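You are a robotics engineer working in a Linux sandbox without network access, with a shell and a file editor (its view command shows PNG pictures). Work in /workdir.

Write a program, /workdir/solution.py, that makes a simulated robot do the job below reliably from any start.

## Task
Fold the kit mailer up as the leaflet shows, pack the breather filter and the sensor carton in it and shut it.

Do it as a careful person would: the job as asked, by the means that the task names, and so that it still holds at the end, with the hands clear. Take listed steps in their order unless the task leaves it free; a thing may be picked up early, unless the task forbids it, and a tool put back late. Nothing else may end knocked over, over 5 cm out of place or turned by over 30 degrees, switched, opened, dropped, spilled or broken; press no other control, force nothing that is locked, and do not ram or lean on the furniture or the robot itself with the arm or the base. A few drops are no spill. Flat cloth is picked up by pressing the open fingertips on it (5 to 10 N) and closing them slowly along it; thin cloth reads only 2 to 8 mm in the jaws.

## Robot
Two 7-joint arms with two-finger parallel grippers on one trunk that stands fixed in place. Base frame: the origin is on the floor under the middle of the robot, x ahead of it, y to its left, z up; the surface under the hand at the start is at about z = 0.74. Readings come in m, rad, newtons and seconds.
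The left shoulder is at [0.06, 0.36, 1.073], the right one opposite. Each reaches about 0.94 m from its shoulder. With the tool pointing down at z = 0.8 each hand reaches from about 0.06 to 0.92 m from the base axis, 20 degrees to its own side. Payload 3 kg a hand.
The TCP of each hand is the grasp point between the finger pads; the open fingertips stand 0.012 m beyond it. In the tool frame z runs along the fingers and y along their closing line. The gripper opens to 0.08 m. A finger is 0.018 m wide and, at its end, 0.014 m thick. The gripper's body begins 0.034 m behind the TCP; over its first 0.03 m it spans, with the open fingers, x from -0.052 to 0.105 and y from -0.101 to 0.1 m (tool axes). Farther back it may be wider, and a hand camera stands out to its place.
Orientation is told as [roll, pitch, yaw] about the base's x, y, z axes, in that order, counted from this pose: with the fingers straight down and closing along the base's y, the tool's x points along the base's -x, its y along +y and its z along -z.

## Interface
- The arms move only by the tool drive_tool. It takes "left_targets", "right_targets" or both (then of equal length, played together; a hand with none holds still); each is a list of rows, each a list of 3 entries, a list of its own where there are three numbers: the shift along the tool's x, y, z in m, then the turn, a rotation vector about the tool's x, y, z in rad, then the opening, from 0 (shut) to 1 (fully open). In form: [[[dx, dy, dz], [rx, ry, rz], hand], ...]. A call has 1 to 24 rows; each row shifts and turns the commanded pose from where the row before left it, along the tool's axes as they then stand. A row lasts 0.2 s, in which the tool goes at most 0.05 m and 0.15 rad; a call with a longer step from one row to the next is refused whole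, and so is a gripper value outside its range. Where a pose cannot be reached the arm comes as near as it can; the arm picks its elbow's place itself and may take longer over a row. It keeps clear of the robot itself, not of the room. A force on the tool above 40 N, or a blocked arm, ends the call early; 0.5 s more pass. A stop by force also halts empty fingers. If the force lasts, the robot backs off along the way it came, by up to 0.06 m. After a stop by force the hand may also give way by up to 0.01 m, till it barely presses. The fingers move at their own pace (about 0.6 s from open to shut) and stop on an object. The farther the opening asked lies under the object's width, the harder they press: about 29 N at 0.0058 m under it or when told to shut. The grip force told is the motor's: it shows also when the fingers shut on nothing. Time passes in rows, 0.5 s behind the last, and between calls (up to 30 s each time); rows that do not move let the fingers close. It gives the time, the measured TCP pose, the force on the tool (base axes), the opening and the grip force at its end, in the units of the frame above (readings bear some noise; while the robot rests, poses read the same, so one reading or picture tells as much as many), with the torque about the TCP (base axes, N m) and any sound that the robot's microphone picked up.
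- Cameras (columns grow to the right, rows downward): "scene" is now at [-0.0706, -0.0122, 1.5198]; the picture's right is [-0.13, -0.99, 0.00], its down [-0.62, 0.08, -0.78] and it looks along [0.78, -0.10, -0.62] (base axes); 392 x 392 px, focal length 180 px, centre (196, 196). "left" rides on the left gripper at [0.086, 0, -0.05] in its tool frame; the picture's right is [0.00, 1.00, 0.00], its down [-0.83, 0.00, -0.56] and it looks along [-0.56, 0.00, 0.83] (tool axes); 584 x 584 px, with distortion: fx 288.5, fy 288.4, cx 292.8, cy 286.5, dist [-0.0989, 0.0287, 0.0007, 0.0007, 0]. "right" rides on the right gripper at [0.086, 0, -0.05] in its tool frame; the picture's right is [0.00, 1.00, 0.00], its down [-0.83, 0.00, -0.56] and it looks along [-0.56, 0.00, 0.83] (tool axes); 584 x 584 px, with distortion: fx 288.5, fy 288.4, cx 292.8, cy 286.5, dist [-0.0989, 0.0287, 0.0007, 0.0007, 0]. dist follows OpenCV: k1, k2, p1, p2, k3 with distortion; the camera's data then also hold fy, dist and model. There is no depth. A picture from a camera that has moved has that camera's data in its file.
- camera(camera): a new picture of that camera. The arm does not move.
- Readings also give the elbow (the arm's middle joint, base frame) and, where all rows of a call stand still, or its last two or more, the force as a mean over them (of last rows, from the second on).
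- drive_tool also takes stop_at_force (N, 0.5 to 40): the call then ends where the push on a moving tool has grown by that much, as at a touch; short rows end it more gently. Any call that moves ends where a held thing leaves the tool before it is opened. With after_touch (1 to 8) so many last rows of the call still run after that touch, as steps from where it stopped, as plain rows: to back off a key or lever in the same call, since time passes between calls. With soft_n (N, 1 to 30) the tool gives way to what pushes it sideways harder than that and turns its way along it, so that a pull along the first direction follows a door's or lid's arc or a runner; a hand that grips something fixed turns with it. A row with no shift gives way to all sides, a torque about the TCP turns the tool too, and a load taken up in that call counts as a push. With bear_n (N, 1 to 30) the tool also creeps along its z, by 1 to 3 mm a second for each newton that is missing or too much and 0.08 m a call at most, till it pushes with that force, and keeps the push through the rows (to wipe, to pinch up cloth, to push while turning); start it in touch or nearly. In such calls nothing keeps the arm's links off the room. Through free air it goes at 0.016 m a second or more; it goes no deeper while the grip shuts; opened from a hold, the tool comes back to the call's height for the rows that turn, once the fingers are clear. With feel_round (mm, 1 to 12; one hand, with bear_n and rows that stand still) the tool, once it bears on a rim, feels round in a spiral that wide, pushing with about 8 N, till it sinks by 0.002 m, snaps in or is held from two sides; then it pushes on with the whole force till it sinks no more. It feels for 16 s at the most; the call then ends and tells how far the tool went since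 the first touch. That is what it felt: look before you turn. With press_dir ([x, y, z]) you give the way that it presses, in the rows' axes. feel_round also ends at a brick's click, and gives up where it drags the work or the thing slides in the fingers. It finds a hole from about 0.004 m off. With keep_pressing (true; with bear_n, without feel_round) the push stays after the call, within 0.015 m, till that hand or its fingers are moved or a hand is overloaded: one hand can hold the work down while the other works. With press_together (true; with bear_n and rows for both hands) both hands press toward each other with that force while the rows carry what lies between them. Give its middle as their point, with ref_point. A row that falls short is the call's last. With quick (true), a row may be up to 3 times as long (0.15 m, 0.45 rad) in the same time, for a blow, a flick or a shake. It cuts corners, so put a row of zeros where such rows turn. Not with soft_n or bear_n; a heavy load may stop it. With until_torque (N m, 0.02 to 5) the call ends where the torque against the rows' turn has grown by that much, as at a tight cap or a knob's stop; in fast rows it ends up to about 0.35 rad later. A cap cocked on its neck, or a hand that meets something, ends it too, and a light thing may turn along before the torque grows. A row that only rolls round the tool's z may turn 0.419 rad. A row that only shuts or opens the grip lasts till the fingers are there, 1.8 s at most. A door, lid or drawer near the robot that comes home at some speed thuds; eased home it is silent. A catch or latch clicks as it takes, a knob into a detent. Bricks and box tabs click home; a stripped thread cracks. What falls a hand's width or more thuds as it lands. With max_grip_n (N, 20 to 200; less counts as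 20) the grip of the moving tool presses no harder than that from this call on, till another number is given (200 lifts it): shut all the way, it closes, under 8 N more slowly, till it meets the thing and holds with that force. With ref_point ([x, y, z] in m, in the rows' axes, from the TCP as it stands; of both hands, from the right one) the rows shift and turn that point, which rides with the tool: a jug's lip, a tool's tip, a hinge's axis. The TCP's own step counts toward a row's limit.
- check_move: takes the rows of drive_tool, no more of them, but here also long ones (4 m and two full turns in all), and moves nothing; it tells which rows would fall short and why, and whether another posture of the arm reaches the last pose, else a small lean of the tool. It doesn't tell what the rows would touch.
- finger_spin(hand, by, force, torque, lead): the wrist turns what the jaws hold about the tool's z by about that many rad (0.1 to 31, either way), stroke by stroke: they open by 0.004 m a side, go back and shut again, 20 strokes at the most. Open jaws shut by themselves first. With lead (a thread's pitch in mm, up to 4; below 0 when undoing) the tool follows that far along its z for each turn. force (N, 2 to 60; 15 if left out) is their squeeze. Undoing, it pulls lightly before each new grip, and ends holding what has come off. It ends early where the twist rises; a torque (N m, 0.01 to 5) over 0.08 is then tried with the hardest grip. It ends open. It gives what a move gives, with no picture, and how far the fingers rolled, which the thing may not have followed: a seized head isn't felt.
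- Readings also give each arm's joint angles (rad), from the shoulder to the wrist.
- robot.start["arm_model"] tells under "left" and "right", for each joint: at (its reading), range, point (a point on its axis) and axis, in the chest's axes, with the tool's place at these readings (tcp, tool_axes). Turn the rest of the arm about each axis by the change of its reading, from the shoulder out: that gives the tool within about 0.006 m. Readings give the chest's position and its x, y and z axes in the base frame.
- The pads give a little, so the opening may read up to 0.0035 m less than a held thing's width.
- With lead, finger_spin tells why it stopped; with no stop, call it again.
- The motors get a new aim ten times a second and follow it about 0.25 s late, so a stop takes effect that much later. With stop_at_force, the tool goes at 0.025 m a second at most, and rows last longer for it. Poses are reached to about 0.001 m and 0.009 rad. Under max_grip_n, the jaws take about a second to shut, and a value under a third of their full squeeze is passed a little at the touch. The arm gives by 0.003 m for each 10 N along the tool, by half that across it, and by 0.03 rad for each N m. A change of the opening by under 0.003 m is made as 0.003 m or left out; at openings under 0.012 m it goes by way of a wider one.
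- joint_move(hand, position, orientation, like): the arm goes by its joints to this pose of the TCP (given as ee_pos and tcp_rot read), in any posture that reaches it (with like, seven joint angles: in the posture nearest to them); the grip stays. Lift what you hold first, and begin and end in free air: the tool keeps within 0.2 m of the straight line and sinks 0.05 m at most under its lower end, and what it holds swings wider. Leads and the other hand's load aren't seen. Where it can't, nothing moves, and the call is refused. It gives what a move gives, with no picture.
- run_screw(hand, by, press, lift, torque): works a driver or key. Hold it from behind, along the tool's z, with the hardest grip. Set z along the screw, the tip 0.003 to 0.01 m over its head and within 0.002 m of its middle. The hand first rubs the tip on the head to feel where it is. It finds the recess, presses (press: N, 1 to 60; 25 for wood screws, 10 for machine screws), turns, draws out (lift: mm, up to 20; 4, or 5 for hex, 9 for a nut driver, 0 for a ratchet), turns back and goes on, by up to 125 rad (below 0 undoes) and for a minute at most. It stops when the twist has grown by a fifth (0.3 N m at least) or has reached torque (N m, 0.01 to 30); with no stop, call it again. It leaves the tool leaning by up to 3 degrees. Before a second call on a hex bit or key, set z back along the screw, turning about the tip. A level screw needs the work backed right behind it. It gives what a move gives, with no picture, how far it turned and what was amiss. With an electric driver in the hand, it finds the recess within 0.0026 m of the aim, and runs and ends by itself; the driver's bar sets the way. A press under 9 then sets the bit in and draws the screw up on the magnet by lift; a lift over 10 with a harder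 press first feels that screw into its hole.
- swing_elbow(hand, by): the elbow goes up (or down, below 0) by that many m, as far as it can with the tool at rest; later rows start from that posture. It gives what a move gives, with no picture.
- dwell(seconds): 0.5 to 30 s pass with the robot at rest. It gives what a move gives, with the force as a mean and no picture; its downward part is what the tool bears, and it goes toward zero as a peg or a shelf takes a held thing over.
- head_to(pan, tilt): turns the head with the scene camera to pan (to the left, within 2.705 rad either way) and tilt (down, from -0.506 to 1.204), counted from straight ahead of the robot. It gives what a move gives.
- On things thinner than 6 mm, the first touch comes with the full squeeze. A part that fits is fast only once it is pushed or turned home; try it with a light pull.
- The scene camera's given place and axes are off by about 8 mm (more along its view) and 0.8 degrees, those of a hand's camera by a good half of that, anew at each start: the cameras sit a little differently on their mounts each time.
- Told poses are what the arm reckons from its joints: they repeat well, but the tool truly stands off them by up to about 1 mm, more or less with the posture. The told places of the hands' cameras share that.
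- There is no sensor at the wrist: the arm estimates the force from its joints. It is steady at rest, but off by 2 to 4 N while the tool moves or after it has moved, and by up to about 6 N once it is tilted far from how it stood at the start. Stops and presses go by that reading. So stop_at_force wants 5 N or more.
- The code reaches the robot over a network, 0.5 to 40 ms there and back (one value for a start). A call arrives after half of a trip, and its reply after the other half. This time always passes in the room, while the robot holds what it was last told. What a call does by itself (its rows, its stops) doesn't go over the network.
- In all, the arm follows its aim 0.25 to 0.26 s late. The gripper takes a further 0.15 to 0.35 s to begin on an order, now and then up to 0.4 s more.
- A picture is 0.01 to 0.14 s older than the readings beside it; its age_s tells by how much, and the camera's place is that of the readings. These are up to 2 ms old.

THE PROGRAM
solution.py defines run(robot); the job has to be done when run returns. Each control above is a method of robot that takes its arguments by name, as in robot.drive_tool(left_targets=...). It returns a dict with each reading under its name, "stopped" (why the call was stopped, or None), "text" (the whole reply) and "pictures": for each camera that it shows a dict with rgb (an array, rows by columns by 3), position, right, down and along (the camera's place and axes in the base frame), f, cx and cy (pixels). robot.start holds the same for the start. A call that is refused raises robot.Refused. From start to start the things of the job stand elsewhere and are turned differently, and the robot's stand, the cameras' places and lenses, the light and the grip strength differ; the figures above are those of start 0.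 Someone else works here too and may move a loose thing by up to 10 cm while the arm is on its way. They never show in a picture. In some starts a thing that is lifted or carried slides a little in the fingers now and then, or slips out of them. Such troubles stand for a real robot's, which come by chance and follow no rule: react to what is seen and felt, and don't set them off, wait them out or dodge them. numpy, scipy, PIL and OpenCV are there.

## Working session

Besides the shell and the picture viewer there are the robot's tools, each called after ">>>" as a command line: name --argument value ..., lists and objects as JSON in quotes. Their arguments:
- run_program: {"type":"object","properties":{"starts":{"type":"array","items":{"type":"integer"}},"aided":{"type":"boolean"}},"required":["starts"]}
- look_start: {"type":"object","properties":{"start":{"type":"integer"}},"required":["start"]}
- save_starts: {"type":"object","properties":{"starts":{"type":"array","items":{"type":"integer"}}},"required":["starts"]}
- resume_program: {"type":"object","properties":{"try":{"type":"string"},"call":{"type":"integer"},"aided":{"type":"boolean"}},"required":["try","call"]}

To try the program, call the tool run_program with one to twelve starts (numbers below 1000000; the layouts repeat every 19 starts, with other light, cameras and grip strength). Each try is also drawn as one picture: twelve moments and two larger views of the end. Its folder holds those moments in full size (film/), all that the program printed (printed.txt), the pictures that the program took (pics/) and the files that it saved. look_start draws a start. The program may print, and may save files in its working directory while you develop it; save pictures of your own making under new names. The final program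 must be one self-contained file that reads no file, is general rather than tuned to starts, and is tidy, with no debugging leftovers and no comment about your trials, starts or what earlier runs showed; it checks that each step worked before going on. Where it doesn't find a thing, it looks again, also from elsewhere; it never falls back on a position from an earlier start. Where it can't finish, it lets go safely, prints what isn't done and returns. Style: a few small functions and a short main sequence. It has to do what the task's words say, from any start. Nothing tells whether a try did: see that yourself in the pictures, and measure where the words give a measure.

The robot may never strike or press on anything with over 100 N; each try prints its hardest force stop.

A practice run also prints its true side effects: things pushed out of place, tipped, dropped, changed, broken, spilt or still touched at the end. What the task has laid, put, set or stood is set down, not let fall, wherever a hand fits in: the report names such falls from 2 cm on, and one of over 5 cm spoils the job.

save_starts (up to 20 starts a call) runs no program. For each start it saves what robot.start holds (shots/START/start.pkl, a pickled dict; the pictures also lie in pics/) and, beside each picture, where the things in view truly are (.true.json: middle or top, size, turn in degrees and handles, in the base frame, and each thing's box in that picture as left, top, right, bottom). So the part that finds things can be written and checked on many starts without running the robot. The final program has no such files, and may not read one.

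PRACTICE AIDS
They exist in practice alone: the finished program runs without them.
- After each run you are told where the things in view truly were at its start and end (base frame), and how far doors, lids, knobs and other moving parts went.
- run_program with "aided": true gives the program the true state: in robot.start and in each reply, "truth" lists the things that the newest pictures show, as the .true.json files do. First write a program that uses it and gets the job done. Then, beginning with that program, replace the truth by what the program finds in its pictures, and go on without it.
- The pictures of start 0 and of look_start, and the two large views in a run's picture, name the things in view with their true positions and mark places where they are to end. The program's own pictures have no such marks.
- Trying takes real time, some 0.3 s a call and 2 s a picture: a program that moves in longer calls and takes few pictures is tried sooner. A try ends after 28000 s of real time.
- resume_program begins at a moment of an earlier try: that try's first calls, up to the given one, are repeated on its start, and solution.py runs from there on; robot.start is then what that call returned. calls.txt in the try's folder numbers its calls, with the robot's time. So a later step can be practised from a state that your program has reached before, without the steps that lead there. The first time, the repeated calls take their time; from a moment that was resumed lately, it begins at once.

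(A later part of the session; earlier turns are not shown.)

```bash
cd /workdir && cat src/c_eyes.py src/d_job.py
```

```text
# ---------------------------------------------------------------- pictures

class View:
    """A picture, its camera, and its pixels sorted by colour."""

    def __init__(self, camera, picture):
        self.camera = camera
        self.position = V(*picture['position']) * 1e3
        self.axes = np.array([picture['right'], picture['down'], picture['along']]).T
        self.focal = V(picture['f'], picture.get('fy', picture['f']))
        self.centre = V(picture['cx'], picture['cy']) - 0.5
        self.distortion = picture.get('dist', np.zeros(5))
        red, green, blue = np.log(cv2.GaussianBlur(picture['rgb'].astype('f4'), (0, 0), 0.7) + 6).transpose(2, 0, 1)
        self.warmth = red - green
        self.blueness = blue - green - np.median((blue - green)[self.warmth <= np.percentile(self.warmth, 15)])
        self.card = (self.warmth - self.blueness > 0.15) & (self.warmth > -0.05)
        self.table = (self.warmth < -0.08) & (self.blueness < 0.16)
        self.blue = (self.blueness > 0.18) & (self.blueness - self.warmth > 0.4)

    def project(self, points, mount):
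        """Pixels of points in the base frame; mount says how the camera sits off its told place and axes."""
        local = ((points - self.position) @ self.axes - mount[:3]) @ Rotation.from_rotvec(np.radians(mount[3:])).as_matrix()
        x, y = np.moveaxis(np.clip(local[..., :2] / np.maximum(local[..., 2:], 1), -3, 3), -1, 0)
        k1, k2, p1, p2, _ = self.distortion
        r = x * x + y * y
        bulge = 1 + k1 * r + k2 * r * r
        return np.stack([x * bulge + 2 * p1 * x * y + p2 * (r + 2 * x * x),
                         y * bulge + 2 * p2 * x * y + p1 * (r + 2 * y * y)], -1) * self.focal + self.centre


def sample(image, pixels):
    pixels = pixels.astype('f4')
    return cv2.remap(image.astype('f4'), pixels[..., 0], pixels[..., 1], cv2.INTER_LINEAR)


def rim(outline):
    """Points along a panel's outline on both its faces, and the outline's direction at each."""
    points, ways = [], []
    for a, b in zip(np.array(outline, float), np.roll(outline, -1, 0)):
        length = np.linalg.norm(b - a)
        count = max(1, round(length / 7))
        points += [a + (b - a) * (k + 0.5) / count for k in range(count)]
        ways += [V(*(b - a) / length, 0)] * count
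    return np.array([[(x, y, z) for x, y in points] for z in (0, CARD)]), np.array(ways)


RIMS = {name: rim(panel[3]) for name, panel in PANELS.items()}
CORNERS = {name: np.array([(x, y, z) for x, y in panel[3] for z in (0, CARD)]) for name, panel in PANELS.items()}
PLACE = ('x', 'y', 'turn')
ITEMS = {'carton': (28, (45, 28)), 'filter': (40, (48, 40))}  # height; width as it stands, and fallen over


class Mailer(dict):
    """What is known of the mailer: its place, the angles of its creases, and how the cameras sit."""

    def place(self):
        return V(*(self[key] for key in PLACE))

    def mount(self, camera):
        return V(*(self.get((camera, k), 0) for k in range(6)))

    def pixels(self, view, panel, points):
        return view.project(to_base(self.place(), folded(panel, points, self)), self.mount(view.camera))

    def silhouette(self, view):
        mask = np.zeros(view.card.shape, np.uint8)
        for panel in PANELS:
            pixels = self.pixels(view, panel, np.vstack([CORNERS[panel], *RIMS[panel][0]]))
            cv2.fillConvexPoly(mask, cv2.convexHull((pixels * 16).round().astype('i4')), 1, shift=4)
        return mask

    def edges(self, view, reach):
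        """The outline's points that stand against the table, each with the pixel where the card ends."""
        mask, found = self.silhouette(view), []
        offsets = np.arange(-reach - 3, reach + 3.1, 0.5)
        for panel, (faces, ways) in RIMS.items():
            pixels = self.pixels(view, panel, faces)
            normals = (self.pixels(view, panel, faces[0] + ways) - pixels[0]) @ [[0, 1], [-1, 0]]
            normals /= np.linalg.norm(normals, axis=1, keepdims=True) + 1e-9
            normals *= np.sign(((pixels.mean(0) - pixels.mean((0, 1))) * normals).sum(1))[:, None]
            outer = (pixels * normals).sum(2).argmax(0), np.arange(len(ways))
            lines = pixels[outer][:, None] + offsets[:, None] * normals[:, None]
            drop = -np.diff(sample(view.warmth, lines))
            ends = (sample(view.card, lines)[:, :-11] > 0.5) & (sample(view.table, lines)[:, 11:] > 0.5)
            score = drop[:, 5:-5] * ends
            best = score.argmax(1) + 5
            free = (sample(mask, lines)[:, offsets >= 2] < 0.5).all(1)
            for k in np.flatnonzero(free & (score.max(1) > 0.015)):
                near = slice(best[k] - 3, best[k] + 4)
                offset = np.average(offsets[near] + 0.25, weights=np.maximum(drop[k, near], 0))
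                found.append((panel, faces[outer][k], normals[k], pixels[outer][k] + offset * normals[k]))
        groups = {panel: [edge[1:] for edge in found if edge[0] == panel] for panel in PANELS}
        return [(view, panel, *map(np.array, zip(*group))) for panel, group in groups.items() if group]

    def fit(self, views, spreads, reaches=(14, 7, 4, 3)):
        """Refine the figures named in spreads on the outline; returns how many of its points then agree."""
        keys, prior = list(spreads), V(*(self.get(key, 0) for key in spreads))

        def misfit(values):
            self.update(zip(keys, values))
            gaps = [((self.pixels(view, panel, points) - seen) * normals).sum(1) + self.get((view.camera, 'blur'), 0)
                    for view, panel, points, normals, seen in edges]
            return np.concatenate(gaps + [(values - prior) / V(*spreads.values())])

        values = prior
        for reach in reaches:
            edges = [edge for view in views for edge in self.edges(view, reach if view.camera != 'scene' else max(2, reach // 3))]
            values = least_squares(misfit, values + 1e-3, loss='cauchy', f_scale=reach / 5, x_scale=V(*spreads.values()), max_nfev=12).x
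            gaps = misfit(values)[:-len(keys)]
        return int((np.abs(gaps) < 1).sum())

    def overlap(self, views):
        """How much card, less table, the silhouette covers."""
        return sum(int(view.card[mask].sum()) - int(view.table[mask].sum())
                   for view in views for mask in [self.silhouette(view) > 0])

    def scan(self, views, key, span):
        """Change one figure, by up to span either way, if that plainly suits the pictures better."""
        now = self.get(key, 0)
        self[key] = now + max(np.linspace(-span, span, 13),
                              key=lambda by: Mailer({**self, key: now + by}).overlap(views) - 60 * abs(by / span) ** 0.5)

    def from_above(self, view, colour, height, grid):
        """A colour class of the picture, laid on the plane at that height; grid holds x and y in the base frame."""
        return sample(colour, view.project(np.dstack([*grid, np.full(grid[0].shape, TABLE + height)]), self.mount(view.camera)))


def find_blank(mailer, view):
    """Lay the flat blank's shape, turned all ways, over the card that the scene camera sees."""
    cell = 4
    grid = np.mgrid[-150:1250:cell, -750:750:cell]
    card = mailer.from_above(view, view.card, CARD, grid)
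    best = (-np.inf,)
    for turn in range(-120, 240, 3):
        shape = np.zeros((171, 171), np.uint8)
        for panel in PANELS:
            outline = (CORNERS[panel] @ rot('z', turn).T)[::2, 1::-1] / cell + 85
            cv2.fillPoly(shape, [(outline * 16).astype('i4')], 1, shift=4)
        margin = cv2.dilate(shape, np.ones((11, 11))) - shape
        _, score, _, (column, row) = cv2.minMaxLoc(cv2.matchTemplate(card, (shape - 1.0 * margin).astype('f4'), cv2.TM_CCORR))
        best = max(best, (score / shape.sum(), *grid[:, row + 85, column + 85], turn))
    mailer.update(zip(PLACE, best[1:]))
    return best[0] > 0.6


def near_edge(mailer, views):
    """The x of the table's near edge: where, coming from the robot, the green begins."""
    grid = np.mgrid[100:520:1, -400:400:10]
    green = sum(mailer.from_above(view, view.table, 0, grid).mean(1) for view in views)
    return 100 + 20 + np.correlate(green, np.repeat([-1, 1], 20)).argmax()


def find_items(mailer, view):
    """The blue things in a hand camera's picture, by name: x, y, the turn of the long side, and the width."""
    grid = np.mgrid[150:1050:1.5, -750:750:1.5]
    found = {}
    for name, (height, widths) in ITEMS.items():
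        blue = cv2.morphologyEx((mailer.from_above(view, view.blue, height, grid) > 0.5).astype('u1'), cv2.MORPH_OPEN, np.ones((2, 2)))
        blueness = mailer.from_above(view, view.blueness, height, grid)
        count, blobs = cv2.connectedComponents(cv2.dilate(blue, np.ones((27, 27))))
        for cells in sorted(((blobs == k) & (blue > 0) for k in range(1, count)), key=np.sum):
            (x, y), (a, b), turn = cv2.minAreaRect(grid[:, cells].T.astype('f4'))
            length, width, turn = (a, b, turn) if a > b else (b, a, turn + 90)
            if 22 < width < 75 and 40 < length < 115 and (np.percentile(blueness[cells], 90) > 0.45) == (name == 'filter'):
                upright_filter = name == 'filter' and cells.sum() * 1.5 ** 2 > 1400
                width = widths[0] if upright_filter else min(widths, key=lambda known: abs(known - width))
                found[name] = V(x, y, 0 if upright_filter else turn, width)
    return found



# ---------------------------------------------------------------- looking

BASE = V(0, 0, 0)


class Job:
    """The arms and all that has been seen."""

    def __init__(self, robot):
        self.arms = Arms(robot)
        self.mailer = Mailer()
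        self.items = {}
        self.edge = None
        self.holder = None

    def view(self, camera):
        return View(camera, self.arms.call('camera', camera=camera)['pictures'][camera])

    def views_from(self, poses):
        """Bring these hands to rest at their poses and take their pictures."""
        self.arms.move_both({hand: [there, there] for hand, there in poses.items()})
        return [self.view(hand) for hand in poses]

    def look(self, *creases):
        """Measure the mailer's place and these creases with the free hands; later poses count from that place."""
        mailer, arms = self.mailer, self.arms
        hands = [hand for hand in HANDS if hand != self.holder]
        for x in (30, -40, 100):
            arms.place = V(*mailer.place()[:2], np.clip(mailer['turn'], -20, 20))
            views = self.views_from({h: pose((x, 190 * SIDE[h], 380), ACROSS[h], 80) for h in hands}) + [self.view('scene')]
            for span in (90, 30):
                for key in creases:
                    mailer.scan(views, key, span)
                for key in PLACE:
                    mailer.scan(views, key, span / 3 if key == 'turn' else span)
            if mailer.fit(views, {'x': 15, 'y': 15, 'turn': 5, **dict.fromkeys(creases, 8)}) > 60:
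                arms.place = mailer.place()
                return views
        raise Failed('the mailer cannot be made out')

    def expect(self, least, **angles):
        """Look at creases that should now stand at these angles, and fail if one stands under `least`."""
        self.mailer.update(angles)
        self.look(*angles)
        for crease in least:
            if self.mailer[crease] < least[crease]:
                raise Failed(f'the {crease} crease stands at {self.mailer[crease]:.0f} degrees')

    def look_at_item(self, name):
        """Find an item from straight above, searching the table if it is not where it was; returns the hand."""
        arms = self.arms
        arms.place = BASE
        spots = [(x, y) for y in (250, -250, 450, -450) for x in (650, 400)]
        if name in self.items:
            spots = [self.items[name][:2]] + sorted(spots, key=lambda spot: np.linalg.norm(spot - self.items[name][:2]))
        for _ in range(10):
            if not spots:
                break
            x, y = spots.pop(0)
            hand = 'left' if y > 0 else 'right'
            if abs(arms.pose(OTHER[hand])[0][1] - y) < 300:
                arms.home(OTHER[hand])
            point = within_reach(hand, V(x, y - 86 * SIDE[hand], 290))
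            view, = self.views_from({hand: pose(point, ACROSS[hand], 80)})
            seen = find_items(self.mailer, view).get(name)
            if seen is not None:
                self.items[name] = seen
                if np.linalg.norm(seen[:2] - (x, y)) < 35:
                    return hand
                spots.insert(0, seen[:2])
        raise Failed(f'the {name} cannot be found')


def from_shoulder(hand, point):
    return V(point[0] - 60, point[1] - 360 * SIDE[hand], 0)


def within_reach(hand, point):
    way = from_shoulder(hand, point)
    return point - way * max(0, 1 - 700 / np.linalg.norm(way))


def survey(job):
    """Find the blank, the table's edge and the items, and true up the cameras on the blank's outline."""
    arms, mailer = job.arms, job.mailer
    for pan, tilt in ((0, 0.85), (0.25, 0.7), (-0.25, 0.7), (0, 1.0)):
        arms.home(*HANDS)
        arms.call('head_to', pan=pan, tilt=tilt)
        scene = job.view('scene')
        mailer.clear()
        if not find_blank(mailer, scene):
            continue
        x, y, _ = to_base(mailer.place(), (60, 0, 0))
        views = job.views_from({h: pose((x - 80, y + 160 * SIDE[h], 350), DOWN) for h in HANDS})
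        views += job.views_from({h: pose((x + 20, y + 230 * SIDE[h], 350), ACROSS[h]) for h in HANDS})
        spreads = {'x': 20, 'y': 20, 'turn': 5}
        mailer.fit(views + [scene], spreads, (24, 12))
        for camera in HANDS + ('scene',):
            spreads.update({(camera, k): 6 if k < 3 else 0.6 for k in range(6)})
            spreads[camera, 'blur'] = 1
        mailer.fit(views + [scene], spreads)
        if all(Mailer(mailer).fit([view], {'x': 0.1}, (3,)) > 60 for view in views + [scene]):
            job.edge = near_edge(mailer, views[2:])
            for view in views:
                job.items.update(find_items(mailer, view))
            return
    raise Failed('the blank cannot be made out')


# ---------------------------------------------------------------- carrying the items

GRIP_HEIGHT = 17.5


def holds(arms, hand, width):
    return arms.reading[hand + '_gripper_force'] > 3 and abs(arms.width(hand) - width) < 5


def pick_up(job, name, hand):
    """Grip an item lightly by its sides; returns the hand's axes that will hold it square to the robot."""
    arms, s = job.arms, SIDE[hand]
    x, y, turn, width = job.items[name]
    level = rot('z', s * ((s * turn + 130) % 180 - 130))
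    way = from_shoulder(hand, (x, y))
    lean = rot('y', -np.clip((np.linalg.norm(way) - 720) / 5, 0, 18) * np.sign(way @ level[:, 0]))
    axes = level @ lean @ DOWN
    view, = job.views_from({hand: pose((x, y, 95), axes, 80)})
    seen = find_items(job.mailer, view).get(name)
    if seen is None or np.linalg.norm(seen[:2] - (x, y)) > 20:
        raise Failed(f'the {name} has been moved')
    on_floor = (np.abs(from_base(job.mailer.place(), (x, y, 0))[:2]) < (CREASE_X, WALL_Y)).all()
    if not arms.attempt(hand, pose((x, y, GRIP_HEIGHT + CARD * on_floor), axes, width + 26), 10, stop_at_force=10):
        raise Failed(f'the fingers met something at the {name}')
    arms.grip(hand, width - 3, max_grip_n=20)
    if not holds(arms, hand, width):
        raise Failed(f'the fingers missed the {name}')
    return lean @ DOWN


def set_down(job, name, hand, way, down):
    """Carry the held item along the way, lower it to its pose and let go of it."""
    arms, width = job.arms, job.items[name][3]
    arrived = arms.attempt(hand, way + [shifted(down, 9 * UP)], 25) and arms.attempt(hand, down, 1.5)
    job.items[name][:2] = arms.measured(hand)[0][:2]
    held = holds(arms, hand, width)
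    if held and not arrived:
        arms.attempt(hand, shifted(arms.pose(hand), (GRIP_HEIGHT - arms.height(hand)) * UP), 5, stop_at_force=6)
    arms.grip(hand, width + 14, max_grip_n=200)
    arms.nudge(hand, (120 - arms.height(hand)) * UP, 30)
    if not (arrived and held):
        raise Failed(f'the {name} did not get to its place')


def stand_aside(job, name):
    """Stand an item out of the way of the blank and the hands, carrying it low."""
    hand = job.look_at_item(name)
    axes = pick_up(job, name, hand)
    spot = V(590, 430 * SIDE[hand])
    if any(np.linalg.norm(seen[:2] - spot) < 130 for other, seen in job.items.items() if other != name):
        spot = V(460, 480 * SIDE[hand])
    down = pose((*spot, GRIP_HEIGHT), axes)
    set_down(job, name, hand, [shifted(job.arms.pose(hand), 14 * UP), shifted(down, 14 * UP)], down)
    job.arms.nudge(hand, 150 * UP, 40)


def pack(job, name):
    """Set an item on the mailer's floor, the filter to the left and the carton to the right."""
    arms, mailer = job.arms, job.mailer
    hand = job.look_at_item(name)
    axes = pick_up(job, name, hand)
    arms.place = mailer.place()
    start, y = arms.pose(hand), {'filter': 44, 'carton': -42}[name]
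    way = [shifted(start, 75 * UP)]
    if abs(start[0][1]) > 290:
        beside = pose((-10, 290 * SIDE[hand], GRIP_HEIGHT + 14), axes)
        way = [shifted(start, 14 * UP), beside, pose((-10, 200 * SIDE[hand], 98), axes)]
    way += [pose((-10, y, 98), axes), pose((0, y, 88), axes)]
    set_down(job, name, hand, way, pose((0, y, GRIP_HEIGHT + CARD), axes))
    arms.move(hand, pose((-40, 290 * SIDE[hand], 150), DOWN))
    for view in job.look('lid'):
        seen = find_items(mailer, view).get(name) if view.camera == hand else None
        if seen is not None and np.linalg.norm(from_base(mailer.place(), (*seen[:2], TABLE)) - (0, y, 0)) < 20:
            return
    raise Failed(f'the {name} is not seen in the mailer')
```

```bash
cd /workdir && cat src/e_folding.py src/f_main.py
```

```text
# ---------------------------------------------------------------- the front and back walls

def press_on(arms, hand, point, axes, force, sideways=0):
    """Bring the open fingertips down on flat card till they bear on it with that force."""
    on_card = CARD - min((axes @ V(x, y, 0))[2] for x in (-9, 9) for y in (-54, 54))
    arms.move(hand, [pose((*point, 90), axes, 80), pose((*point, on_card + 18), axes)])
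    arms.move(hand, pose((*point, on_card + 3), axes), 5)
    free = arms.force(hand)
    arms.move(hand, pose((*point, on_card - 1.5), axes), 0.5)
    for _ in range(3):
        arms.nudge(hand, np.clip((arms.force(hand) - free - V(sideways, 0, force)) * 0.34, -5, 5), 3)


def prise_up(arms, hand, crease, way, radius, top, axes, push):
    """Press a fingertip's back against the edge of flat card and swing it up by that edge."""
    def at(angle, gap, height):
        point = arc(crease, way, radius(angle), angle) + gap * V(*way, 0) + (height - CARD / 2) * UP
        return pose(point, axes, 0, (0, -FINGER * np.sign(axes[:2, 1] @ way), TIP))

    arms.move(hand, [at(0, 7, height) for height in (80, 15, 3.5)])
    before = arms.height(hand)
    arms.move(hand, at(0, 7, -1.5), 0.4)
    table = 3.5 - (before - arms.height(hand))
    arms.move(hand, [at(0, 7, table), at(0, -push, table)], 1.2)
    arms.move(hand, at(0, -push, 4.5), 1.5)
    arms.move(hand, [at(a, -push, -1.5) for a in np.linspace(0, top, 11)[1:]], radius(0) / 15)


def facing(mailer):
    """The hand that suits the front wall as the blank is turned, and the half of the wall that it takes."""
    hand = 'right' if mailer['turn'] > 0 else 'left'
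    return hand, SIDE[hand] if cos(mailer['turn']) > 0 else -SIDE[hand]


def raise_front(job):
    """Stand the front wall up, bending it far over so that it stays up."""
    def on_face(angle):
        radius, lean = blend(angle, (56, 90), (60, 48), (5, 22))
        point = arc(crease, (-1, 0), radius, angle) - CARD / 2 * V(sin(angle), 0, cos(angle))
        return pose(point, rot('x', -lean * s) @ upright, 0, (0, s * FINGER, TIP))

    arms = job.arms
    job.look('front')
    hand, s = facing(job.mailer)
    other, crease = OTHER[hand], (-CREASE_X, 40 * s)
    upright, leaning = rot('z', -90 * s) @ DOWN, rot('z', -30 * s) @ rot('y', 35) @ DOWN
    arms.home(other, hand)
    arms.move_both({hand: pose((-150, 110 * s, 200), upright, 0), other: pose((50, -70 * s, 150), leaning, 80)})
    press_on(arms, other, (26, -8 * s), leaning, 24, 4)
    prise_up(arms, hand, crease, (-1, 0), lambda angle: LID_X - CREASE_X, 56, on_face(0)[1], 7)
    arms.move(hand, [on_face(a) for a in (*range(70, 151, 5), 153, 156)], 5)
    arms.wait(2)
    arms.move(hand, [on_face(a) for a in range(150, 60, -10)], 8)
    arms.nudge(hand, (-20, 40 * s, 90), 30)
    arms.nudge(other, (20, -20 * s, 120), 30)
    arms.home(other, hand)
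    job.expect({'front': 65}, front=85)


def raise_back(job):
    """Swing the lid and the back wall up by the far edge, and bend the back wall far over."""
    def radius(angle):
        return np.interp(angle, (0, 16, 37, 50), (248.6, 248.3, 247, 245))

    def on_face(angle, reach, turn=0):
        lean = rot('y', np.interp(angle, (90, 122), (0, 30)))
        point = arc(crease, (1, 0), reach, angle) + CARD / 2 * V(sin(angle), 0, -cos(angle))
        return pose(point + lean[:, 0] * (9 * cos(turn) + FINGER * sin(turn)), lean @ rot('z', -turn) @ DOWN, 0)

    arms, crease, leaning = job.arms, (CREASE_X, -50), rot('x', 15) @ ACROSS['right']
    arms.home(*HANDS)
    arms.move_both({'left': pose((250, 40, 200), ACROSS['left'], 0), 'right': pose((0, -192, 150), leaning, 80)})
    press_on(arms, 'right', (0, -192), leaning, 24)
    prise_up(arms, 'left', crease, (1, 0), radius, 50, rot('y', -4) @ ACROSS['left'], 7)
    arms.move('left', [on_face(a, *blend(a, (55, 75, 105), (236, 230, 228), (90, 80, 0))) for a in range(55, 121, 5)], 22)
    arms.move('left', [on_face(122, 180), on_face(124, 120), on_face(126, 70)], 20)
    arms.move('left', [on_face(a, 56) for a in range(130, 151, 5)], 5)
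    arms.move('left', on_face(163, 56), 1)
    arms.wait(2)
    arms.move('left', [on_face(a, 58) for a in (145, 135, 125)], 10)
    arms.move('left', [on_face(122, 120), *(on_face(a, 230) for a in range(120, 74, -10)), on_face(72, 300)], 30)
    arms.home('left')
    arms.nudge('right', 110 * UP)
    arms.home('right')
    job.mailer.update({f'{hand} {end} ear': -10 for hand in HANDS for end in ('front', 'back')})
    job.expect({'back': 75}, back=90, lid=16, front=80, flap=0)


# ---------------------------------------------------------------- holding the mailer

def take_hold(job, hand, way, grip):
    """Pinch upright card and bear down on it; then the other hand lets go."""
    arms = job.arms
    arms.move(hand, way)
    arms.move(hand, (*grip[:2], 20), 3)
    arms.pinch(hand)
    arms.nudge(hand, -7 * UP, 1.5)
    if job.holder:
        let_go(job)
    job.holder = hand


def let_go(job):
    arms, hand = job.arms, job.holder
    arms.nudge(hand, 7 * UP, 2)
    arms.grip(hand, 34)
    job.holder = None
    arms.nudge(hand, 55 * UP)
    arms.nudge(hand, (20, 130 * SIDE[hand], 40), 40)


def pinch_front(job, hand, s):
    """Hold the mailer by that half of its front wall."""
    if job.holder != hand:
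        axes = rot('x', -15 * s) @ rot('z', -90 * s) @ DOWN
        way = [pose(point, axes, 60) for point in ((-76, 230 * s, 150), (-76, 60 * s, 100), (-76, 60 * s, 43))]
        take_hold(job, hand, way, pose((-CREASE_X, 60 * s, 43), axes))
        job.mailer['front'] = 90


def slide_to(job, goal):
    """Slide the held mailer to that place."""
    arms, hand, start = job.arms, job.holder, job.mailer.place()
    arms.nudge(hand, 9 * UP, 2)
    point, axes, _ = arms.pose(hand)
    arms.move(hand, [(from_base(start, to_base(place, point)), rot('z', place[2] - start[2]) @ axes, None)
                     for place in np.linspace(start, goal, 7)], 14, 3.5)
    job.mailer.update(zip(PLACE, goal))
    arms.place = goal
    arms.nudge(hand, -9 * UP, 1.5)


def lay_square(job):
    """Bring the blank square to the robot, and so near that the lid's far edge is in reach."""
    x = np.clip(430, job.edge + 76, job.edge + 105)
    goal = V(x, np.interp(x, (350, 446), (20, 90)), 0)
    pinch_front(job, *facing(job.mailer))
    slide_to(job, goal)
    put_down(job)
    if (np.abs(job.mailer.place() - goal) > (12, 25, 6)).any():
        raise Failed('the blank did not get to its place')


def hold_front(job, hand):
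    """Hold the mailer by its front wall, and bring it to where both hands work well."""
    pinch_front(job, hand, SIDE[hand])
    goal = V(min(520, job.edge + 255), 15, 0)
    if (np.abs(job.mailer.place() - goal) > (20, 20, 5)).any():
        slide_to(job, goal)
        job.look('back', 'lid')


def hold_flap(job, hand):
    """Hold the mailer by the flap of its upright lid."""
    s = SIDE[hand]
    axes = rot('x', -18 * s) @ ACROSS[hand]
    if job.holder != hand:
        point = folded('flap', (FLAP_X + 22, 60 * s, CARD / 2), job.mailer)
        way = [pose(point + by, axes, 70) for by in ((-30, 170 * s, 70), (0, 25 * s, 70), (0, 0, 0))]
        job.mailer.update(lid=90 - job.mailer['back'], flap=0)
        take_hold(job, hand, way, pose(folded('flap', (FLAP_X + 22, 60 * s, CARD / 2), job.mailer), axes))


# ---------------------------------------------------------------- ears and wings

SWING_ANGLES = (-10, 25, 45, 65, 90, 130, 160)
EAR_RADIUS, EAR_HEIGHT = (48, 48, 46, 44, 42, 42, 42), (22, 28, 31, 33, 36, 38, 38)
SWINGS = {  # at those angles: the crease's x and y; the fingertips' radius and height; the hand's turn and leans
    'front ear': ([-CREASE_X] * 7, [EAR_Y] * 7, EAR_RADIUS, EAR_HEIGHT, [90] * 7, [15] * 7, [0] * 7),
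    'back ear': ([CREASE_X] * 5 + [70.4, 74.4], [EAR_Y] * 7, EAR_RADIUS, EAR_HEIGHT,
                 (0, 0, 45, 90, 90, 90, 90), (30, 30, 30, 20, 15, 8, 8), (0, 0, 12, 22, 22, 15, 15)),
    'wing': ([68.5] * 7, [WING_Y] * 7, [40] * 7, [150] * 7,
             (0, 0, 30, 70, 90, 90, 90), (20, 20, 20, 20, 15, 10, 10), (0, 0, 5, 15, 20, 15, 15)),
}


def pushing(hand, part, angle):
    """The shut fingertips on the outer face of an upright ear or wing that stands at this angle."""
    s = SIDE[hand]
    x, y, radius, height, turn, outward, backward = blend(angle, SWING_ANGLES, *SWINGS[part])
    along, normal = V(-np.sign(x) * sin(angle), s * cos(angle), 0), V(np.sign(x) * cos(angle), s * sin(angle), 0)
    axes = rot('x', -s * outward) @ rot('y', -backward) @ rot('z', s * turn) @ ACROSS[hand]
    gap = CARD / 2 + np.abs(normal @ axes[:, :2]) @ (9, FINGER)
    return pose(V(x, s * y, height) + radius * along + gap * normal, axes, 0)


def stand_by(arms, hand, axes):
    arms.move(hand, pose((-30, 270 * SIDE[hand], 140), axes, 0))


def fold_ears(job, hand):
    """Swing this side's ears in, bending them far over so that they stay square."""
    arms = job.arms
    hold_front(job, OTHER[hand])
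    for part in ('front ear', 'back ear'):
        if job.mailer[f'{hand} {part}'] < 70:
            start = pushing(hand, part, -38)
            stand_by(arms, hand, start[1])
            arms.move(hand, [shifted(start, (0, 50 * SIDE[hand], 75)), start])
            arms.move(hand, [pushing(hand, part, a) for a in np.arange(-30, 167, 7)], 9)
            arms.wait(1)
            arms.move(hand, [pushing(hand, part, a) for a in np.linspace(166, 70, 6)], 15)
            arms.nudge(hand, 50 * UP)
    stand_by(arms, hand, DOWN)
    ears = [f'{hand} front ear', f'{hand} back ear']
    job.expect(dict.fromkeys(ears, 70), back=80, lid=job.mailer['lid'], **dict.fromkeys(ears, 90))


def fold_wing(job, hand):
    """Swing a wing of the lid in, bending it far over so that it stays square."""
    arms, s, wing = job.arms, SIDE[hand], f'{hand} wing'
    hold_flap(job, OTHER[hand])
    start = pushing(hand, 'wing', -25)
    arms.move(hand, [shifted(start, (-40, 130 * s, 30)), shifted(start, (0, 60 * s, 20)), start])
    arms.move(hand, [pushing(hand, 'wing', a) for a in np.arange(-17, 173, 7)], 9)
    arms.wait(1)
    for a in (150, 130, 110, 100, 90, 80, 70, 100, 80):
        arms.move(hand, pushing(hand, 'wing', a), 8)
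    arms.nudge(hand, (-20, 120 * s, 40), 40)
    job.mailer[wing] = 89


# ---------------------------------------------------------------- the side walls

def right_back_wall(job, hand):
    """Pinch a folded back ear and rock the back wall upright by it."""
    def at(angle, lean, opening, lift=0):
        point = arc((CREASE_X, EAR_Y * SIDE[hand]), (1, 0), 30, angle) + 45 * V(-sin(angle), 0, cos(angle))
        return pose(point + lift * UP, rot('y', lean) @ DOWN, opening)

    arms, now = job.arms, job.mailer['back']
    arms.move(hand, [pose((-10, 150 * SIDE[hand], 110), DOWN, 44), pose((0, EAR_Y * SIDE[hand], 80), DOWN),
                     at(now, -6, 44, 10), at(now, -6, 44)])
    arms.pinch(hand)
    arms.move(hand, [at((now + 90) / 2, 0, 0), at(90, 0, 0, -3)], 4)
    arms.move(hand, at(90, 24, 0, -3), 4, 3)
    arms.wait(1)
    arms.move(hand, at(90, 0, 0, -3), 4, 3)
    arms.grip(hand, 30)
    arms.nudge(hand, 70 * UP)
    stand_by(arms, hand, DOWN)


def roll_side(arms, hand, x):
    """Swing a side wall up by its edge and roll its inner wall over the ears."""
    def radius(angle):
        return 132.8 - np.interp(angle, (0, 22, 47, 75, 100), (0, 1.2, 3, 5, 6.5))

    def at_edge(angle, gap, depth):
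        point = arc(crease, (0, s), radius(angle), angle) + V(0, s * gap, -depth - CARD / 2)
        return raised_to(3, pose(point, rot('x', -18 * s) @ DOWN, 0, (0, -s * FINGER, TIP)))

    def on_inner(outer, top, inner, lean, opening):
        angles = {f'{hand} outer': outer, f'{hand} top': top, f'{hand} inner': inner}
        point = folded(f'{hand} inner', (x, 222.2 * s, 0), angles)
        return pose(point, rot('x', -lean * s) @ DOWN, opening, (0, -s * (opening / 2 + FINGER), TIP))

    def inner_pad(y, height, opening):
        return pose((x, s * y, height), DOWN, opening, (0, -s * opening / 2, TIP))

    s = SIDE[hand]
    crease = (x, s * WALL_Y)
    prise_up(arms, hand, crease, (0, s), radius, 50, rot('y', -3) @ DOWN, 6.5)
    arms.wait(1)
    arms.nudge(hand, (0, 75 * s, 0), 30)
    arms.move(hand, [at_edge(25, 40, 0), at_edge(8, 20, 12)])
    arms.move(hand, [at_edge(a, -7, np.interp(a, (8, 80), (12, 15))) for a in range(8, 81, 4)], 10)
    arms.move(hand, [on_inner(78, 17, 15, 10, 0), on_inner(86, 19, 17, 0, 0)], 8)
    arms.move(hand, on_inner(86, 19, 17, 0, 56), 5)
    arms.move(hand, [on_inner(91, a, a, 0, 56) for a in (24, 30, 35, 40, 44.5)], 8)
    arms.move(hand, [inner_pad(68, 55, 56), inner_pad(66, 30, 56)], 6)
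    arms.move(hand, [inner_pad(111 - opening, 26, opening) for opening in (48, 40, 32, 24, 16)], 1.5)


def seat_tabs(arms, hand, x, clicks):
    """Squeeze the rolled wall, rock it and press on its top till both tabs have clicked."""
    def at(height, opening, lean=0):
        return pose((x, 104.7 * SIDE[hand], height + 9), rot('y', lean) @ DOWN, opening, (0, 0, TIP - 9))

    for _ in range(4):
        arms.move(hand, at(26, 0), 3)
        arms.pinch(hand, 3)
        arms.move(hand, at(20, 0), 2)
        if arms.clicks < clicks:
            arms.move(hand, [at(20, 0, lean) for lean in (4, -4, 0)], 2, 2)
        arms.grip(hand, 26)
        arms.move(hand, at(14, 26), 1)
        if arms.clicks >= clicks:
            arms.move(hand, at(24, 40), 3)
            arms.nudge(hand, 70 * UP)
            return
    raise Failed(f'the {hand} tabs do not click')


def lock_side(job, hand):
    arms, mailer = job.arms, job.mailer
    hold_front(job, OTHER[hand])
    stand_by(arms, hand, DOWN)
    if mailer['back'] < 86:
        right_back_wall(job, hand)
    clicks = arms.clicks + 2
    roll_side(arms, hand, -35)
    seat_tabs(arms, hand, -35, clicks)
    stand_by(arms, hand, DOWN)
    mailer.update({'back': 89, f'{hand} outer': 90, f'{hand} top': 90, f'{hand} inner': 90})
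    job.expect({}, lid=-4)


def put_down(job):
    """Let go of the mailer and look at it with both hands."""
    if job.holder:
        let_go(job)
    job.arms.home(*HANDS)
    job.look('lid')


# ---------------------------------------------------------------- the lid

def crease_flap(job):
    """Pinch the flap and bend it forward by turning the hand."""
    def at(lid, flap, press):
        angles = {'back': 90, 'lid': lid, 'flap': flap}
        point = folded('flap', (FLAP_X + 22, 60, CARD / 2), angles) - press * V(-sin(lid), 0, cos(lid))
        return pose(point, rot('y', -lid - flap) @ rot('x', -18) @ ACROSS['left'])

    arms = job.arms
    hold_flap(job, 'left')
    arms.move('left', [at(-20 * part, 82 * part, 7 - 3 * part) for part in np.linspace(0, 1, 11)], 10, 4.5)
    arms.wait(1)
    arms.move('left', [at(*stop) for stop in ((-15, 68, 3), (-10, 54, 2), (-6, 42, 0))], 10, 4.5)
    arms.grip('left', 30)
    job.holder = None
    arms.nudge('left', -50 * arms.pose('left')[1][:, 2], 25)
    arms.move('left', pose((-40, 230, 280), ACROSS['left']))
    job.expect({'flap': 25, 'left wing': 84, 'right wing': 84}, lid=-6, flap=42, **{'left wing': 89, 'right wing': 89})


def straddling(lid, flap, on_flap, on_lid, gap=0):
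    """One fingertip on the flap and one on the lid, each that far from the crease between them."""
    angles = {'back': 90, 'lid': lid, 'flap': flap}
    front, rear = folded('flap', (FLAP_X + on_flap, 0, 0), angles), folded('lid', (FLAP_X - on_lid, 0, -gap), angles)
    lean = bearing(rear[0] - front[0], front[2] - rear[2])
    return pose((front + rear) / 2, rot('y', lean) @ ACROSS['left'], np.linalg.norm(rear - front))


def shut_lid(job):
    """Fold the flap under, swing the lid down with it, let the flap in behind the front wall and press home."""
    def on_flap_tip(flap):
        point = folded('flap', (END_X, 0, 0), {'back': 90, 'lid': lid, 'flap': flap})
        return pose(point, rot('y', -lid) @ ACROSS['left'], 54, (0, -37, TIP))

    def on_lid(angle, lean, opening, lift=0):
        point = folded('lid', (FLAP_X - 58, 0, 0), {'back': 90, 'lid': angle}) + lift * UP
        return pose(point, rot('y', lean) @ ACROSS['left'], opening, (0, opening / 2, TIP))

    arms, mailer = job.arms, job.mailer
    lid, flap = mailer['back'] + mailer['lid'] - 90, mailer['flap']
    arms.move('left', [shifted(on_flap_tip(flap), height * UP) for height in (50, 10)])
    arms.move('left', [on_flap_tip(a) for a in np.linspace(flap, 90, 6)], 4)
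    folding = ((100, 46, 12, 3), (110, 45, 22, 1.5), (120, 43, 33), (128, 42, 42))
    arms.move('left', [straddling(lid, *stop) for stop in folding], 4, 4.5)
    arms.move('left', [straddling(a, 128, 42, 42) for a in np.linspace(lid, 68, 17)[1:]], 8, 3.5)
    letting_in = ((69, 120, 36, 45), (71, 112, 29, 49), (73, 104, 21, 54), (74, 92, 12, 58))
    arms.move('left', [straddling(*stop) for stop in letting_in] + [on_lid(74, 10, 72), on_lid(74, 18, 72)], 4, 3.5)
    arms.move('left', [on_lid(78, 14, 60), on_lid(84, 8, 52), on_lid(90, 0, 48)], 3, 3.5)
    arms.move('left', on_lid(90, 0, 48, -6), 1)
    arms.move('left', on_lid(90, 0, 48, 15), 3)
    arms.nudge('left', 100 * UP)
    mailer['flap'] = 90
    job.expect({'lid': 86}, lid=90)


# ---------------------------------------------------------------- the job

STEPS = (
    ('find the blank', survey),
    ('stand the carton aside', stand_aside, 'carton'),
    ('stand the filter aside', stand_aside, 'filter'),
    ('raise the front wall', raise_front),
    ('lay the blank square', lay_square),
    ('raise the back wall', raise_back),
    ('fold the left ears', fold_ears, 'left'),
    ('fold the right ears', fold_ears, 'right'),
    ('lock the right side wall', lock_side, 'right'),
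    ('lock the left side wall', lock_side, 'left'),
    ('let go of the tray', put_down),
    ('pack the carton', pack, 'carton'),
    ('pack the filter', pack, 'filter'),
    ('fold the left wing', fold_wing, 'left'),
    ('fold the right wing', fold_wing, 'right'),
    ('fold the flap', crease_flap),
    ('shut the lid', shut_lid),
)


def withdraw(job):
    """Let go of everything and take both hands out of the way."""
    arms = job.arms
    job.holder = None
    for hand in HANDS:
        arms.settle(hand)
        if arms.reading[hand + '_gripper_force'] > 3:
            arms.grip(hand, min(80, arms.width(hand) + 20), max_grip_n=200)
        if arms.height(hand) < 270:
            start = arms.pose(hand)
            back = shifted(start, -70 * start[1][:, 2])
            arms.attempt(hand, [back, shifted(back, (0, 30 * SIDE[hand], max(0, 280 - back[0][2])))], 25)
    arms.home(*HANDS)


def perform(job, name, step, *arguments):
    """Do a step, starting it afresh when it fails; tells whether it is done."""
    for attempt in range(4):
        try:
            if attempt and job.edge:
                job.look(*(crease for crease in PANELS if crease in job.mailer))
            step(job, *arguments)
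            return True
        except (Failed, job.arms.robot.Refused) as trouble:
            print(f'{name}: {trouble}')
            withdraw(job)
    return False


def run(robot):
    job = Job(robot)
    for number, step in enumerate(STEPS):
        if not perform(job, *step):
            print('Not done:', ', '.join(name for name, *_ in STEPS[number:]))
            return
    withdraw(job)
    print('The mailer is folded, packed and shut.')
```

```bash
cd /workdir && cat dev/hook.py; cat dev/x2.py; cat dev/kin.py
```

```text
# ================================================================ dev hook
import pickle, base64, inspect, time
np.set_printoptions(suppress=True, precision=1)
def log(*a):
    with open('log.txt', 'a') as f: print(*a, file=f)
NAMES = {'front wall': 'front', 'back wall': 'back', 'lid': 'lid', 'tuck flap': 'flap'}
for _h in HANDS:
    NAMES.update({f'{_h} front ear': f'{_h} front ear', f'{_h} back ear': f'{_h} back ear', f'{_h} outer wall': f'{_h} outer', f'{_h} wall top': f'{_h} top', f'{_h} inner wall': f'{_h} inner', f'{_h} lid wing': f'{_h} wing'})
ab = lambda n: ''.join(w[0] for w in n.split()) if ' ' in n else n
class D: n = 0; A = {}; shown = {}; place = None; items = {}; pics = []; step = ''; told = V(0, 0, 0)
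def digest(reply):
    T = reply.get('truth') or []
    if isinstance(T, dict): T = T['things']
    T = {t['name']: t for t in T}
    D.A.update({NAMES[n[11:]]: t['now'] for n, t in T.items() if 'now' in t and n[11:] in NAMES})
    for k, n in (('filter', 'breather filter'), ('carton', 'sensor carton')):
        if n in T: D.items[k] = V(*(V(*T[n]['centre']) * 1e3 - TABLE * UP), T[n]['yaw'], T[n]['tilt'])
    if 'kit mailer' in T:
        m = T['kit mailer']; th = m['yaw'] + 90; L = [((0, 0), m['centre'][:2])]
        for n, t in T.items():
            k = {'left outer wall': (0, 108.2), 'right outer wall': (0, -108.2), 'back wall': (66.4, 0), 'front wall': (-66.4, 0)}.get(n[11:])
            if k: L.append((k, t['pivot'][:2]))
        A = np.array([a for a, _ in L], float); W = np.array([w for _, w in L]) * 1e3
        if len(L) > 2:
            a = A - A.mean(0); w = W - W.mean(0); th = bearing((a * w).sum(), (a[:, 0] * w[:, 1] - a[:, 1] * w[:, 0]).sum())
        D.place = V(*(W.mean(0) - rot('z', th)[:2, :2] @ A.mean(0)), th); D.tilt = m['tilt']
def dplace(a, b):
    d = a - b; d[2] = (d[2] + 180) % 360 - 180; return d
def caller():
    for f in inspect.stack()[2:]:
        if f.function not in ('move', 'move_both', 'drive', 'call', 'attempt', 'nudge', 'grip', 'pinch', 'wait', '_call', '_drive', '<listcomp>', '<dictcomp>', 'note'): return f'{f.function}:{f.lineno}'
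_call0 = Arms.call
def _call(self, control, **kw):
    r = _call0(self, control, **kw); D.n += 1; digest(r)
    notes = [l for l in r['text'].split('\n') if re.match('heard|stopped|.* hand out of', l)]
    if notes: log(f'  {D.n} !', caller(), *[n[:150] for n in notes])
    if control == 'camera': D.pics.append((kw['camera'], r['pictures'][kw['camera']]))
    return r
Arms.call = _call
def _samples(poly):
    c = np.array(poly, np.float32); lo, hi = c.min(0), c.max(0)
    pts = [(x, y) for x in np.arange(lo[0], hi[0], 10) for y in np.arange(lo[1], hi[1], 10) if cv2.pointPolygonTest(c, (float(x), float(y)), False) >= 0]
    for a, d in zip(c, np.roll(c, -1, 0)): pts += list(np.linspace(a, d, 2 + int(np.linalg.norm(d - a) / 5)))
    return np.c_[np.array(pts), np.full(len(pts), 1.5)]
SAMPLES = {n: _samples(v[3]) for n, v in PANELS.items()}
BOXES = {'body': ((0, 0, -73), (22, 102, 39)), 'link': ((0, 0, -160), (36, 36, 60)), 'cam': ((90, 0, -68), (17, 13, 17))}
_drive0 = Arms.drive
def _drive(self, paths, step, turn, **o):
    before = dict(self.aim); near = {}
    if D.place is not None and step > 14:
        names = list(SAMPLES); cloud = np.vstack([to_base(D.place, folded(n, SAMPLES[n], D.A)) for n in names]); owner = np.repeat(names, [len(SAMPLES[n]) for n in names])
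        for h, path in paths.items():
            p0, R0, g = before[h]
            for p, R, g1 in path:
                g = g if g1 is None else g1
                rv = Rotation.from_matrix(R0.T @ R).as_rotvec(); m = 1 + int(max(np.linalg.norm(p - p0) / 20, np.linalg.norm(rv) / .15))
                for f in np.arange(1, m + 1) / m:
                    q = (cloud - p0 - f * (p - p0)) @ (R0 @ Rotation.from_rotvec(rv * f).as_matrix())
                    for part, (c, e) in BOXES.items():
                        d = np.abs(q - c) - e; d = np.linalg.norm(np.maximum(d, 0), axis=1) + np.minimum(d.max(1), 0) - 1.5; i = d.argmin()
                        key = f'{h[0]}.{part}/{ab(owner[i])}'
                        if d[i] < near.get(key, 0): near[key] = d[i]
                p0, R0 = p, R
    out = _drive0(self, paths, step, turn, **o)
    ch = [f'{ab(n)}={a:.0f}' for n, a in D.A.items() if abs(a - D.shown.get(n, 0)) > 2.5]
    D.shown.update({n: a for n, a in D.A.items() if abs(a - D.shown.get(n, 0)) > 2.5})
    if D.place is not None and np.abs(dplace(D.place, D.told)).max() > 2:
        D.told = D.place; ch.append(f'@{D.place}' + (f' t{D.tilt}' if D.tilt > 1 else ''))
    F = [f'{h[0]}{from_base(self.place, self.measured(h)[0] + TIP * self.measured(h)[1][:, 2]).round()} F{self.force(h).round()}' for h in paths]
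    if ch or near or VERBOSE(D.step) or any(np.linalg.norm(self.force(h)) > 32 for h in paths):
        log(f'  {D.n}', caller(), *ch, *F, *[f'NEAR {k} {d:.0f}' for k, d in near.items()])
    return out
Arms.drive = _drive
_look0 = Job.look
def _look(self, *creases):
    t = time.process_time(); before = dict(self.mailer)
    try: return _look0(self, *creases)
    finally:
        m = self.mailer
        log(f'  {D.n} LOOK', m.place(), 'err', dplace(m.place(), D.place) if D.place is not None else '', *[f"{ab(c)}={m[c]:.0f}({D.A.get(c, np.nan):.0f})" for c in creases], f'n={D.inliers} {time.process_time() - t:.0f}s')
        pickle.dump(dict(before=before, after=dict(m), creases=creases, pics=D.pics[-3 + bool(self.holder):], A=dict(D.A), place=D.place, items=dict(D.items)), open(f'look{D.n:03d}.pkl', 'wb'))
Job.look = _look
_fit0 = Mailer.fit
def _fit(self, *a, **k):
    D.inliers = _fit0(self, *a, **k); return D.inliers
Mailer.fit = _fit
_items0 = find_items
def find_items(mailer, view):
    r = _items0(mailer, view)
    log(f'  {D.n} items', *[f'{k} {v} ' + (f'err{v[:2] - D.items[k][:2]} {(v[2] - D.items[k][3] + 90) % 180 - 90:.0f} z{D.items[k][2]:.0f}' if k in D.items else '') for k, v in r.items()])
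    pickle.dump(dict(mailer=dict(mailer), pic=[p for p in D.pics[-6:] if np.allclose(V(*p[1]['position']) * 1e3, view.position)][-1], items=dict(D.items)), open(f'item{D.n:03d}_{view.camera}_{int(view.position[0])}.pkl', 'wb'))
    return r
_withdraw0 = withdraw
def withdraw(job):
    log(f'  {D.n} WITHDRAW')
    if not RETRY and D.step != 'end':
        job.view('scene'); raise SystemExit
    _withdraw0(job)
def print(*a, file=None, _p=print):
    if file is None: log('PRINT', *a)
    _p(*a, file=file)
def run(robot):
    job = Job(robot); first = 0; digest(robot.start)
    if STATE:
        S = pickle.loads(base64.b64decode(STATE)); first = S['first']; D.n = S['n']; D.A = {**S['A'], **D.A}; D.shown = dict(D.A)
        job.mailer.update(S['mailer']); job.items, job.edge, job.holder = S['items'], S['edge'], S['holder']; job.arms.aim, job.arms.place = S['aim'], S['place']
    try:
        for number in range(first, len(STEPS)):
            D.step = STEPS[number][0]
            log(f'== {number} {D.step} call {D.n} t={job.arms.reading["clock"]:.0f}', *([f'edge {job.edge} err', dplace(job.mailer.place(), D.place) if D.place is not None else job.mailer.place()] if number == 1 else []))
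            pickle.dump(dict(first=number, n=D.n, A=D.A, mailer=dict(job.mailer), items=job.items, edge=job.edge, holder=job.holder, aim=job.arms.aim, place=job.arms.place), open(f'state{number}.pkl', 'wb'))
            if number == LAST: return
            if not perform(job, *STEPS[number]): log('GAVE UP'); return
        D.step = 'end'; withdraw(job); job.view('scene')
        log('DONE', job.arms.reading['clock'], {ab(k): round(v) for k, v in D.A.items()}, D.items)
    except SystemExit: pass
def trial(job):
    arms = job.arms; s = 1
    job.view('scene'); arms.home(*HANDS)
    stops = []
    c0 = Arms.call
    def call(self, control, **kw):
        r = c0(self, control, **kw)
        m = re.search(r'stopped in row \d+ \((\w)\w+ hand\).*? at (\d+) N', r['text'])
        if m: stops.append(m[1] + m[2])
        return r
    Arms.call = call
    for tag, phi, lean, hp, opening in (('A', 0, 38, (25, -5), 80), ('B', 30, 35, (26, -8), 80), ('C', 30, 35, (26, -8), 56), ('D', 0, 38, (25, -50), 80)):
        leaning = rot('z', -phi) @ rot('y', lean) @ DOWN; axes = rot('x', -4) @ ACROSS['left']
        at = lambda gap, z: pose((-129.4 - gap, 42, z), axes, 0, (0, FINGER, TIP))
        out = []
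        for k in range(8):
            job.view('scene'); arms.place = D.place.copy(); p0 = D.place.copy(); stops.clear()
            on_card = CARD + 9 * sin(lean)
            arms.move_both({'left': at(7, 40), 'right': pose((*hp, 40), leaning, opening)})
            arms.move('right', pose((*hp, on_card + 3), leaning), 8)
            free = arms.force('right')
            arms.move('right', pose((*hp, on_card - 1.5), leaning), 1)
            for _ in range(3):
                arms.nudge('right', np.clip((arms.force('right') - free - V(4, 0, 24)) * 0.34, -5, 5), 3)
            stops.append('|')
            arms.move('left', at(7, 3.5), 8); arms.move('left', at(7, 1.0), 1)
            arms.move('left', at(-7, 1.0), 1.5); z = arms.height('left'); stops.append('|')
            arms.move('left', at(-7, 7), 1.5); a = D.A.get('front')
            arms.move('left', at(7, 7), 4)
            arms.nudge('right', 15 * UP, 4)
            out.append(f"{' '.join(stops)} z{z:.1f} a{a:.0f} d{dplace(D.place, p0)}")
        log('RESULT', tag, *out)
        arms.nudge('right', 40 * UP); arms.nudge('left', 40 * UP)
STEPS = STEPS[:3] + (('trial', trial),)
import sys
src=open('/workdir/src/a_geometry.py').read()
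exec(src)
Rot=Rotation
m=open('/workdir/dev/model.py').read()
exec(m[m.index('ARM = '):])
np.set_printoptions(suppress=True,precision=1,linewidth=200)
ELBOW_OUT=[-1.74, 0.85, 1.73, 2.41, -0.95, 1.15, -0.98]
LAY={0:(530,50,-3),1:(424,19,12),2:(422,-50,21),3:(417,-46,-7),4:(513,-64,32),5:(453,-42,-5),6:(438,148,-26),7:(393,14,-28),8:(444,-102,-33),9:(428,20,3),10:(532,44,181),11:(530,99,-22),12:(465,-19,-28),13:(535,51,30),14:(463,-70,5),15:(517,-18,12),16:(556,70,9),17:(470,-99,125),18:(498,97,36)}
def homeq(h):
    return ik(h,V(520,400*SIDE[h],TABLE+260),ACROSS[h],None,ELBOW_OUT)[0]
def go(h,q,p,R,n=8):
    _,_,p0,R0=fk(h,q); rv=Rot.from_matrix(R0.T@R).as_rotvec()
    for f in np.arange(1,n+1)/n:
        q,e=ik(h,p0+f*(p-p0),R0@Rot.from_rotvec(rv*f).as_matrix(),None,q,n=12)
    return q,e
def lim(h,q):
    r=np.array(ARM[h]['range']); d=np.minimum(q-r[:,0],r[:,1]-q); return d.min(),d.argmin()
def caps(h,q):
    c=capsules(h,q); _,_,tcp,R=fk(h,q); c['cam']=(tcp+R@V(60,0,-68),tcp+R@V(90,0,-68),20); return c
def gap(qs):
    A,B=caps('left',qs['left']),caps('right',qs['right'])
    return min((round(seg_gap(np.linspace(a[0],a[1],12),c[0],c[1],a[2]+c[2])),i,j) for i,a in A.items() for j,c in B.items())
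def inb(place,ps): return to_base(place,ps[0]),rot('z',place[2])@ps[1]
```

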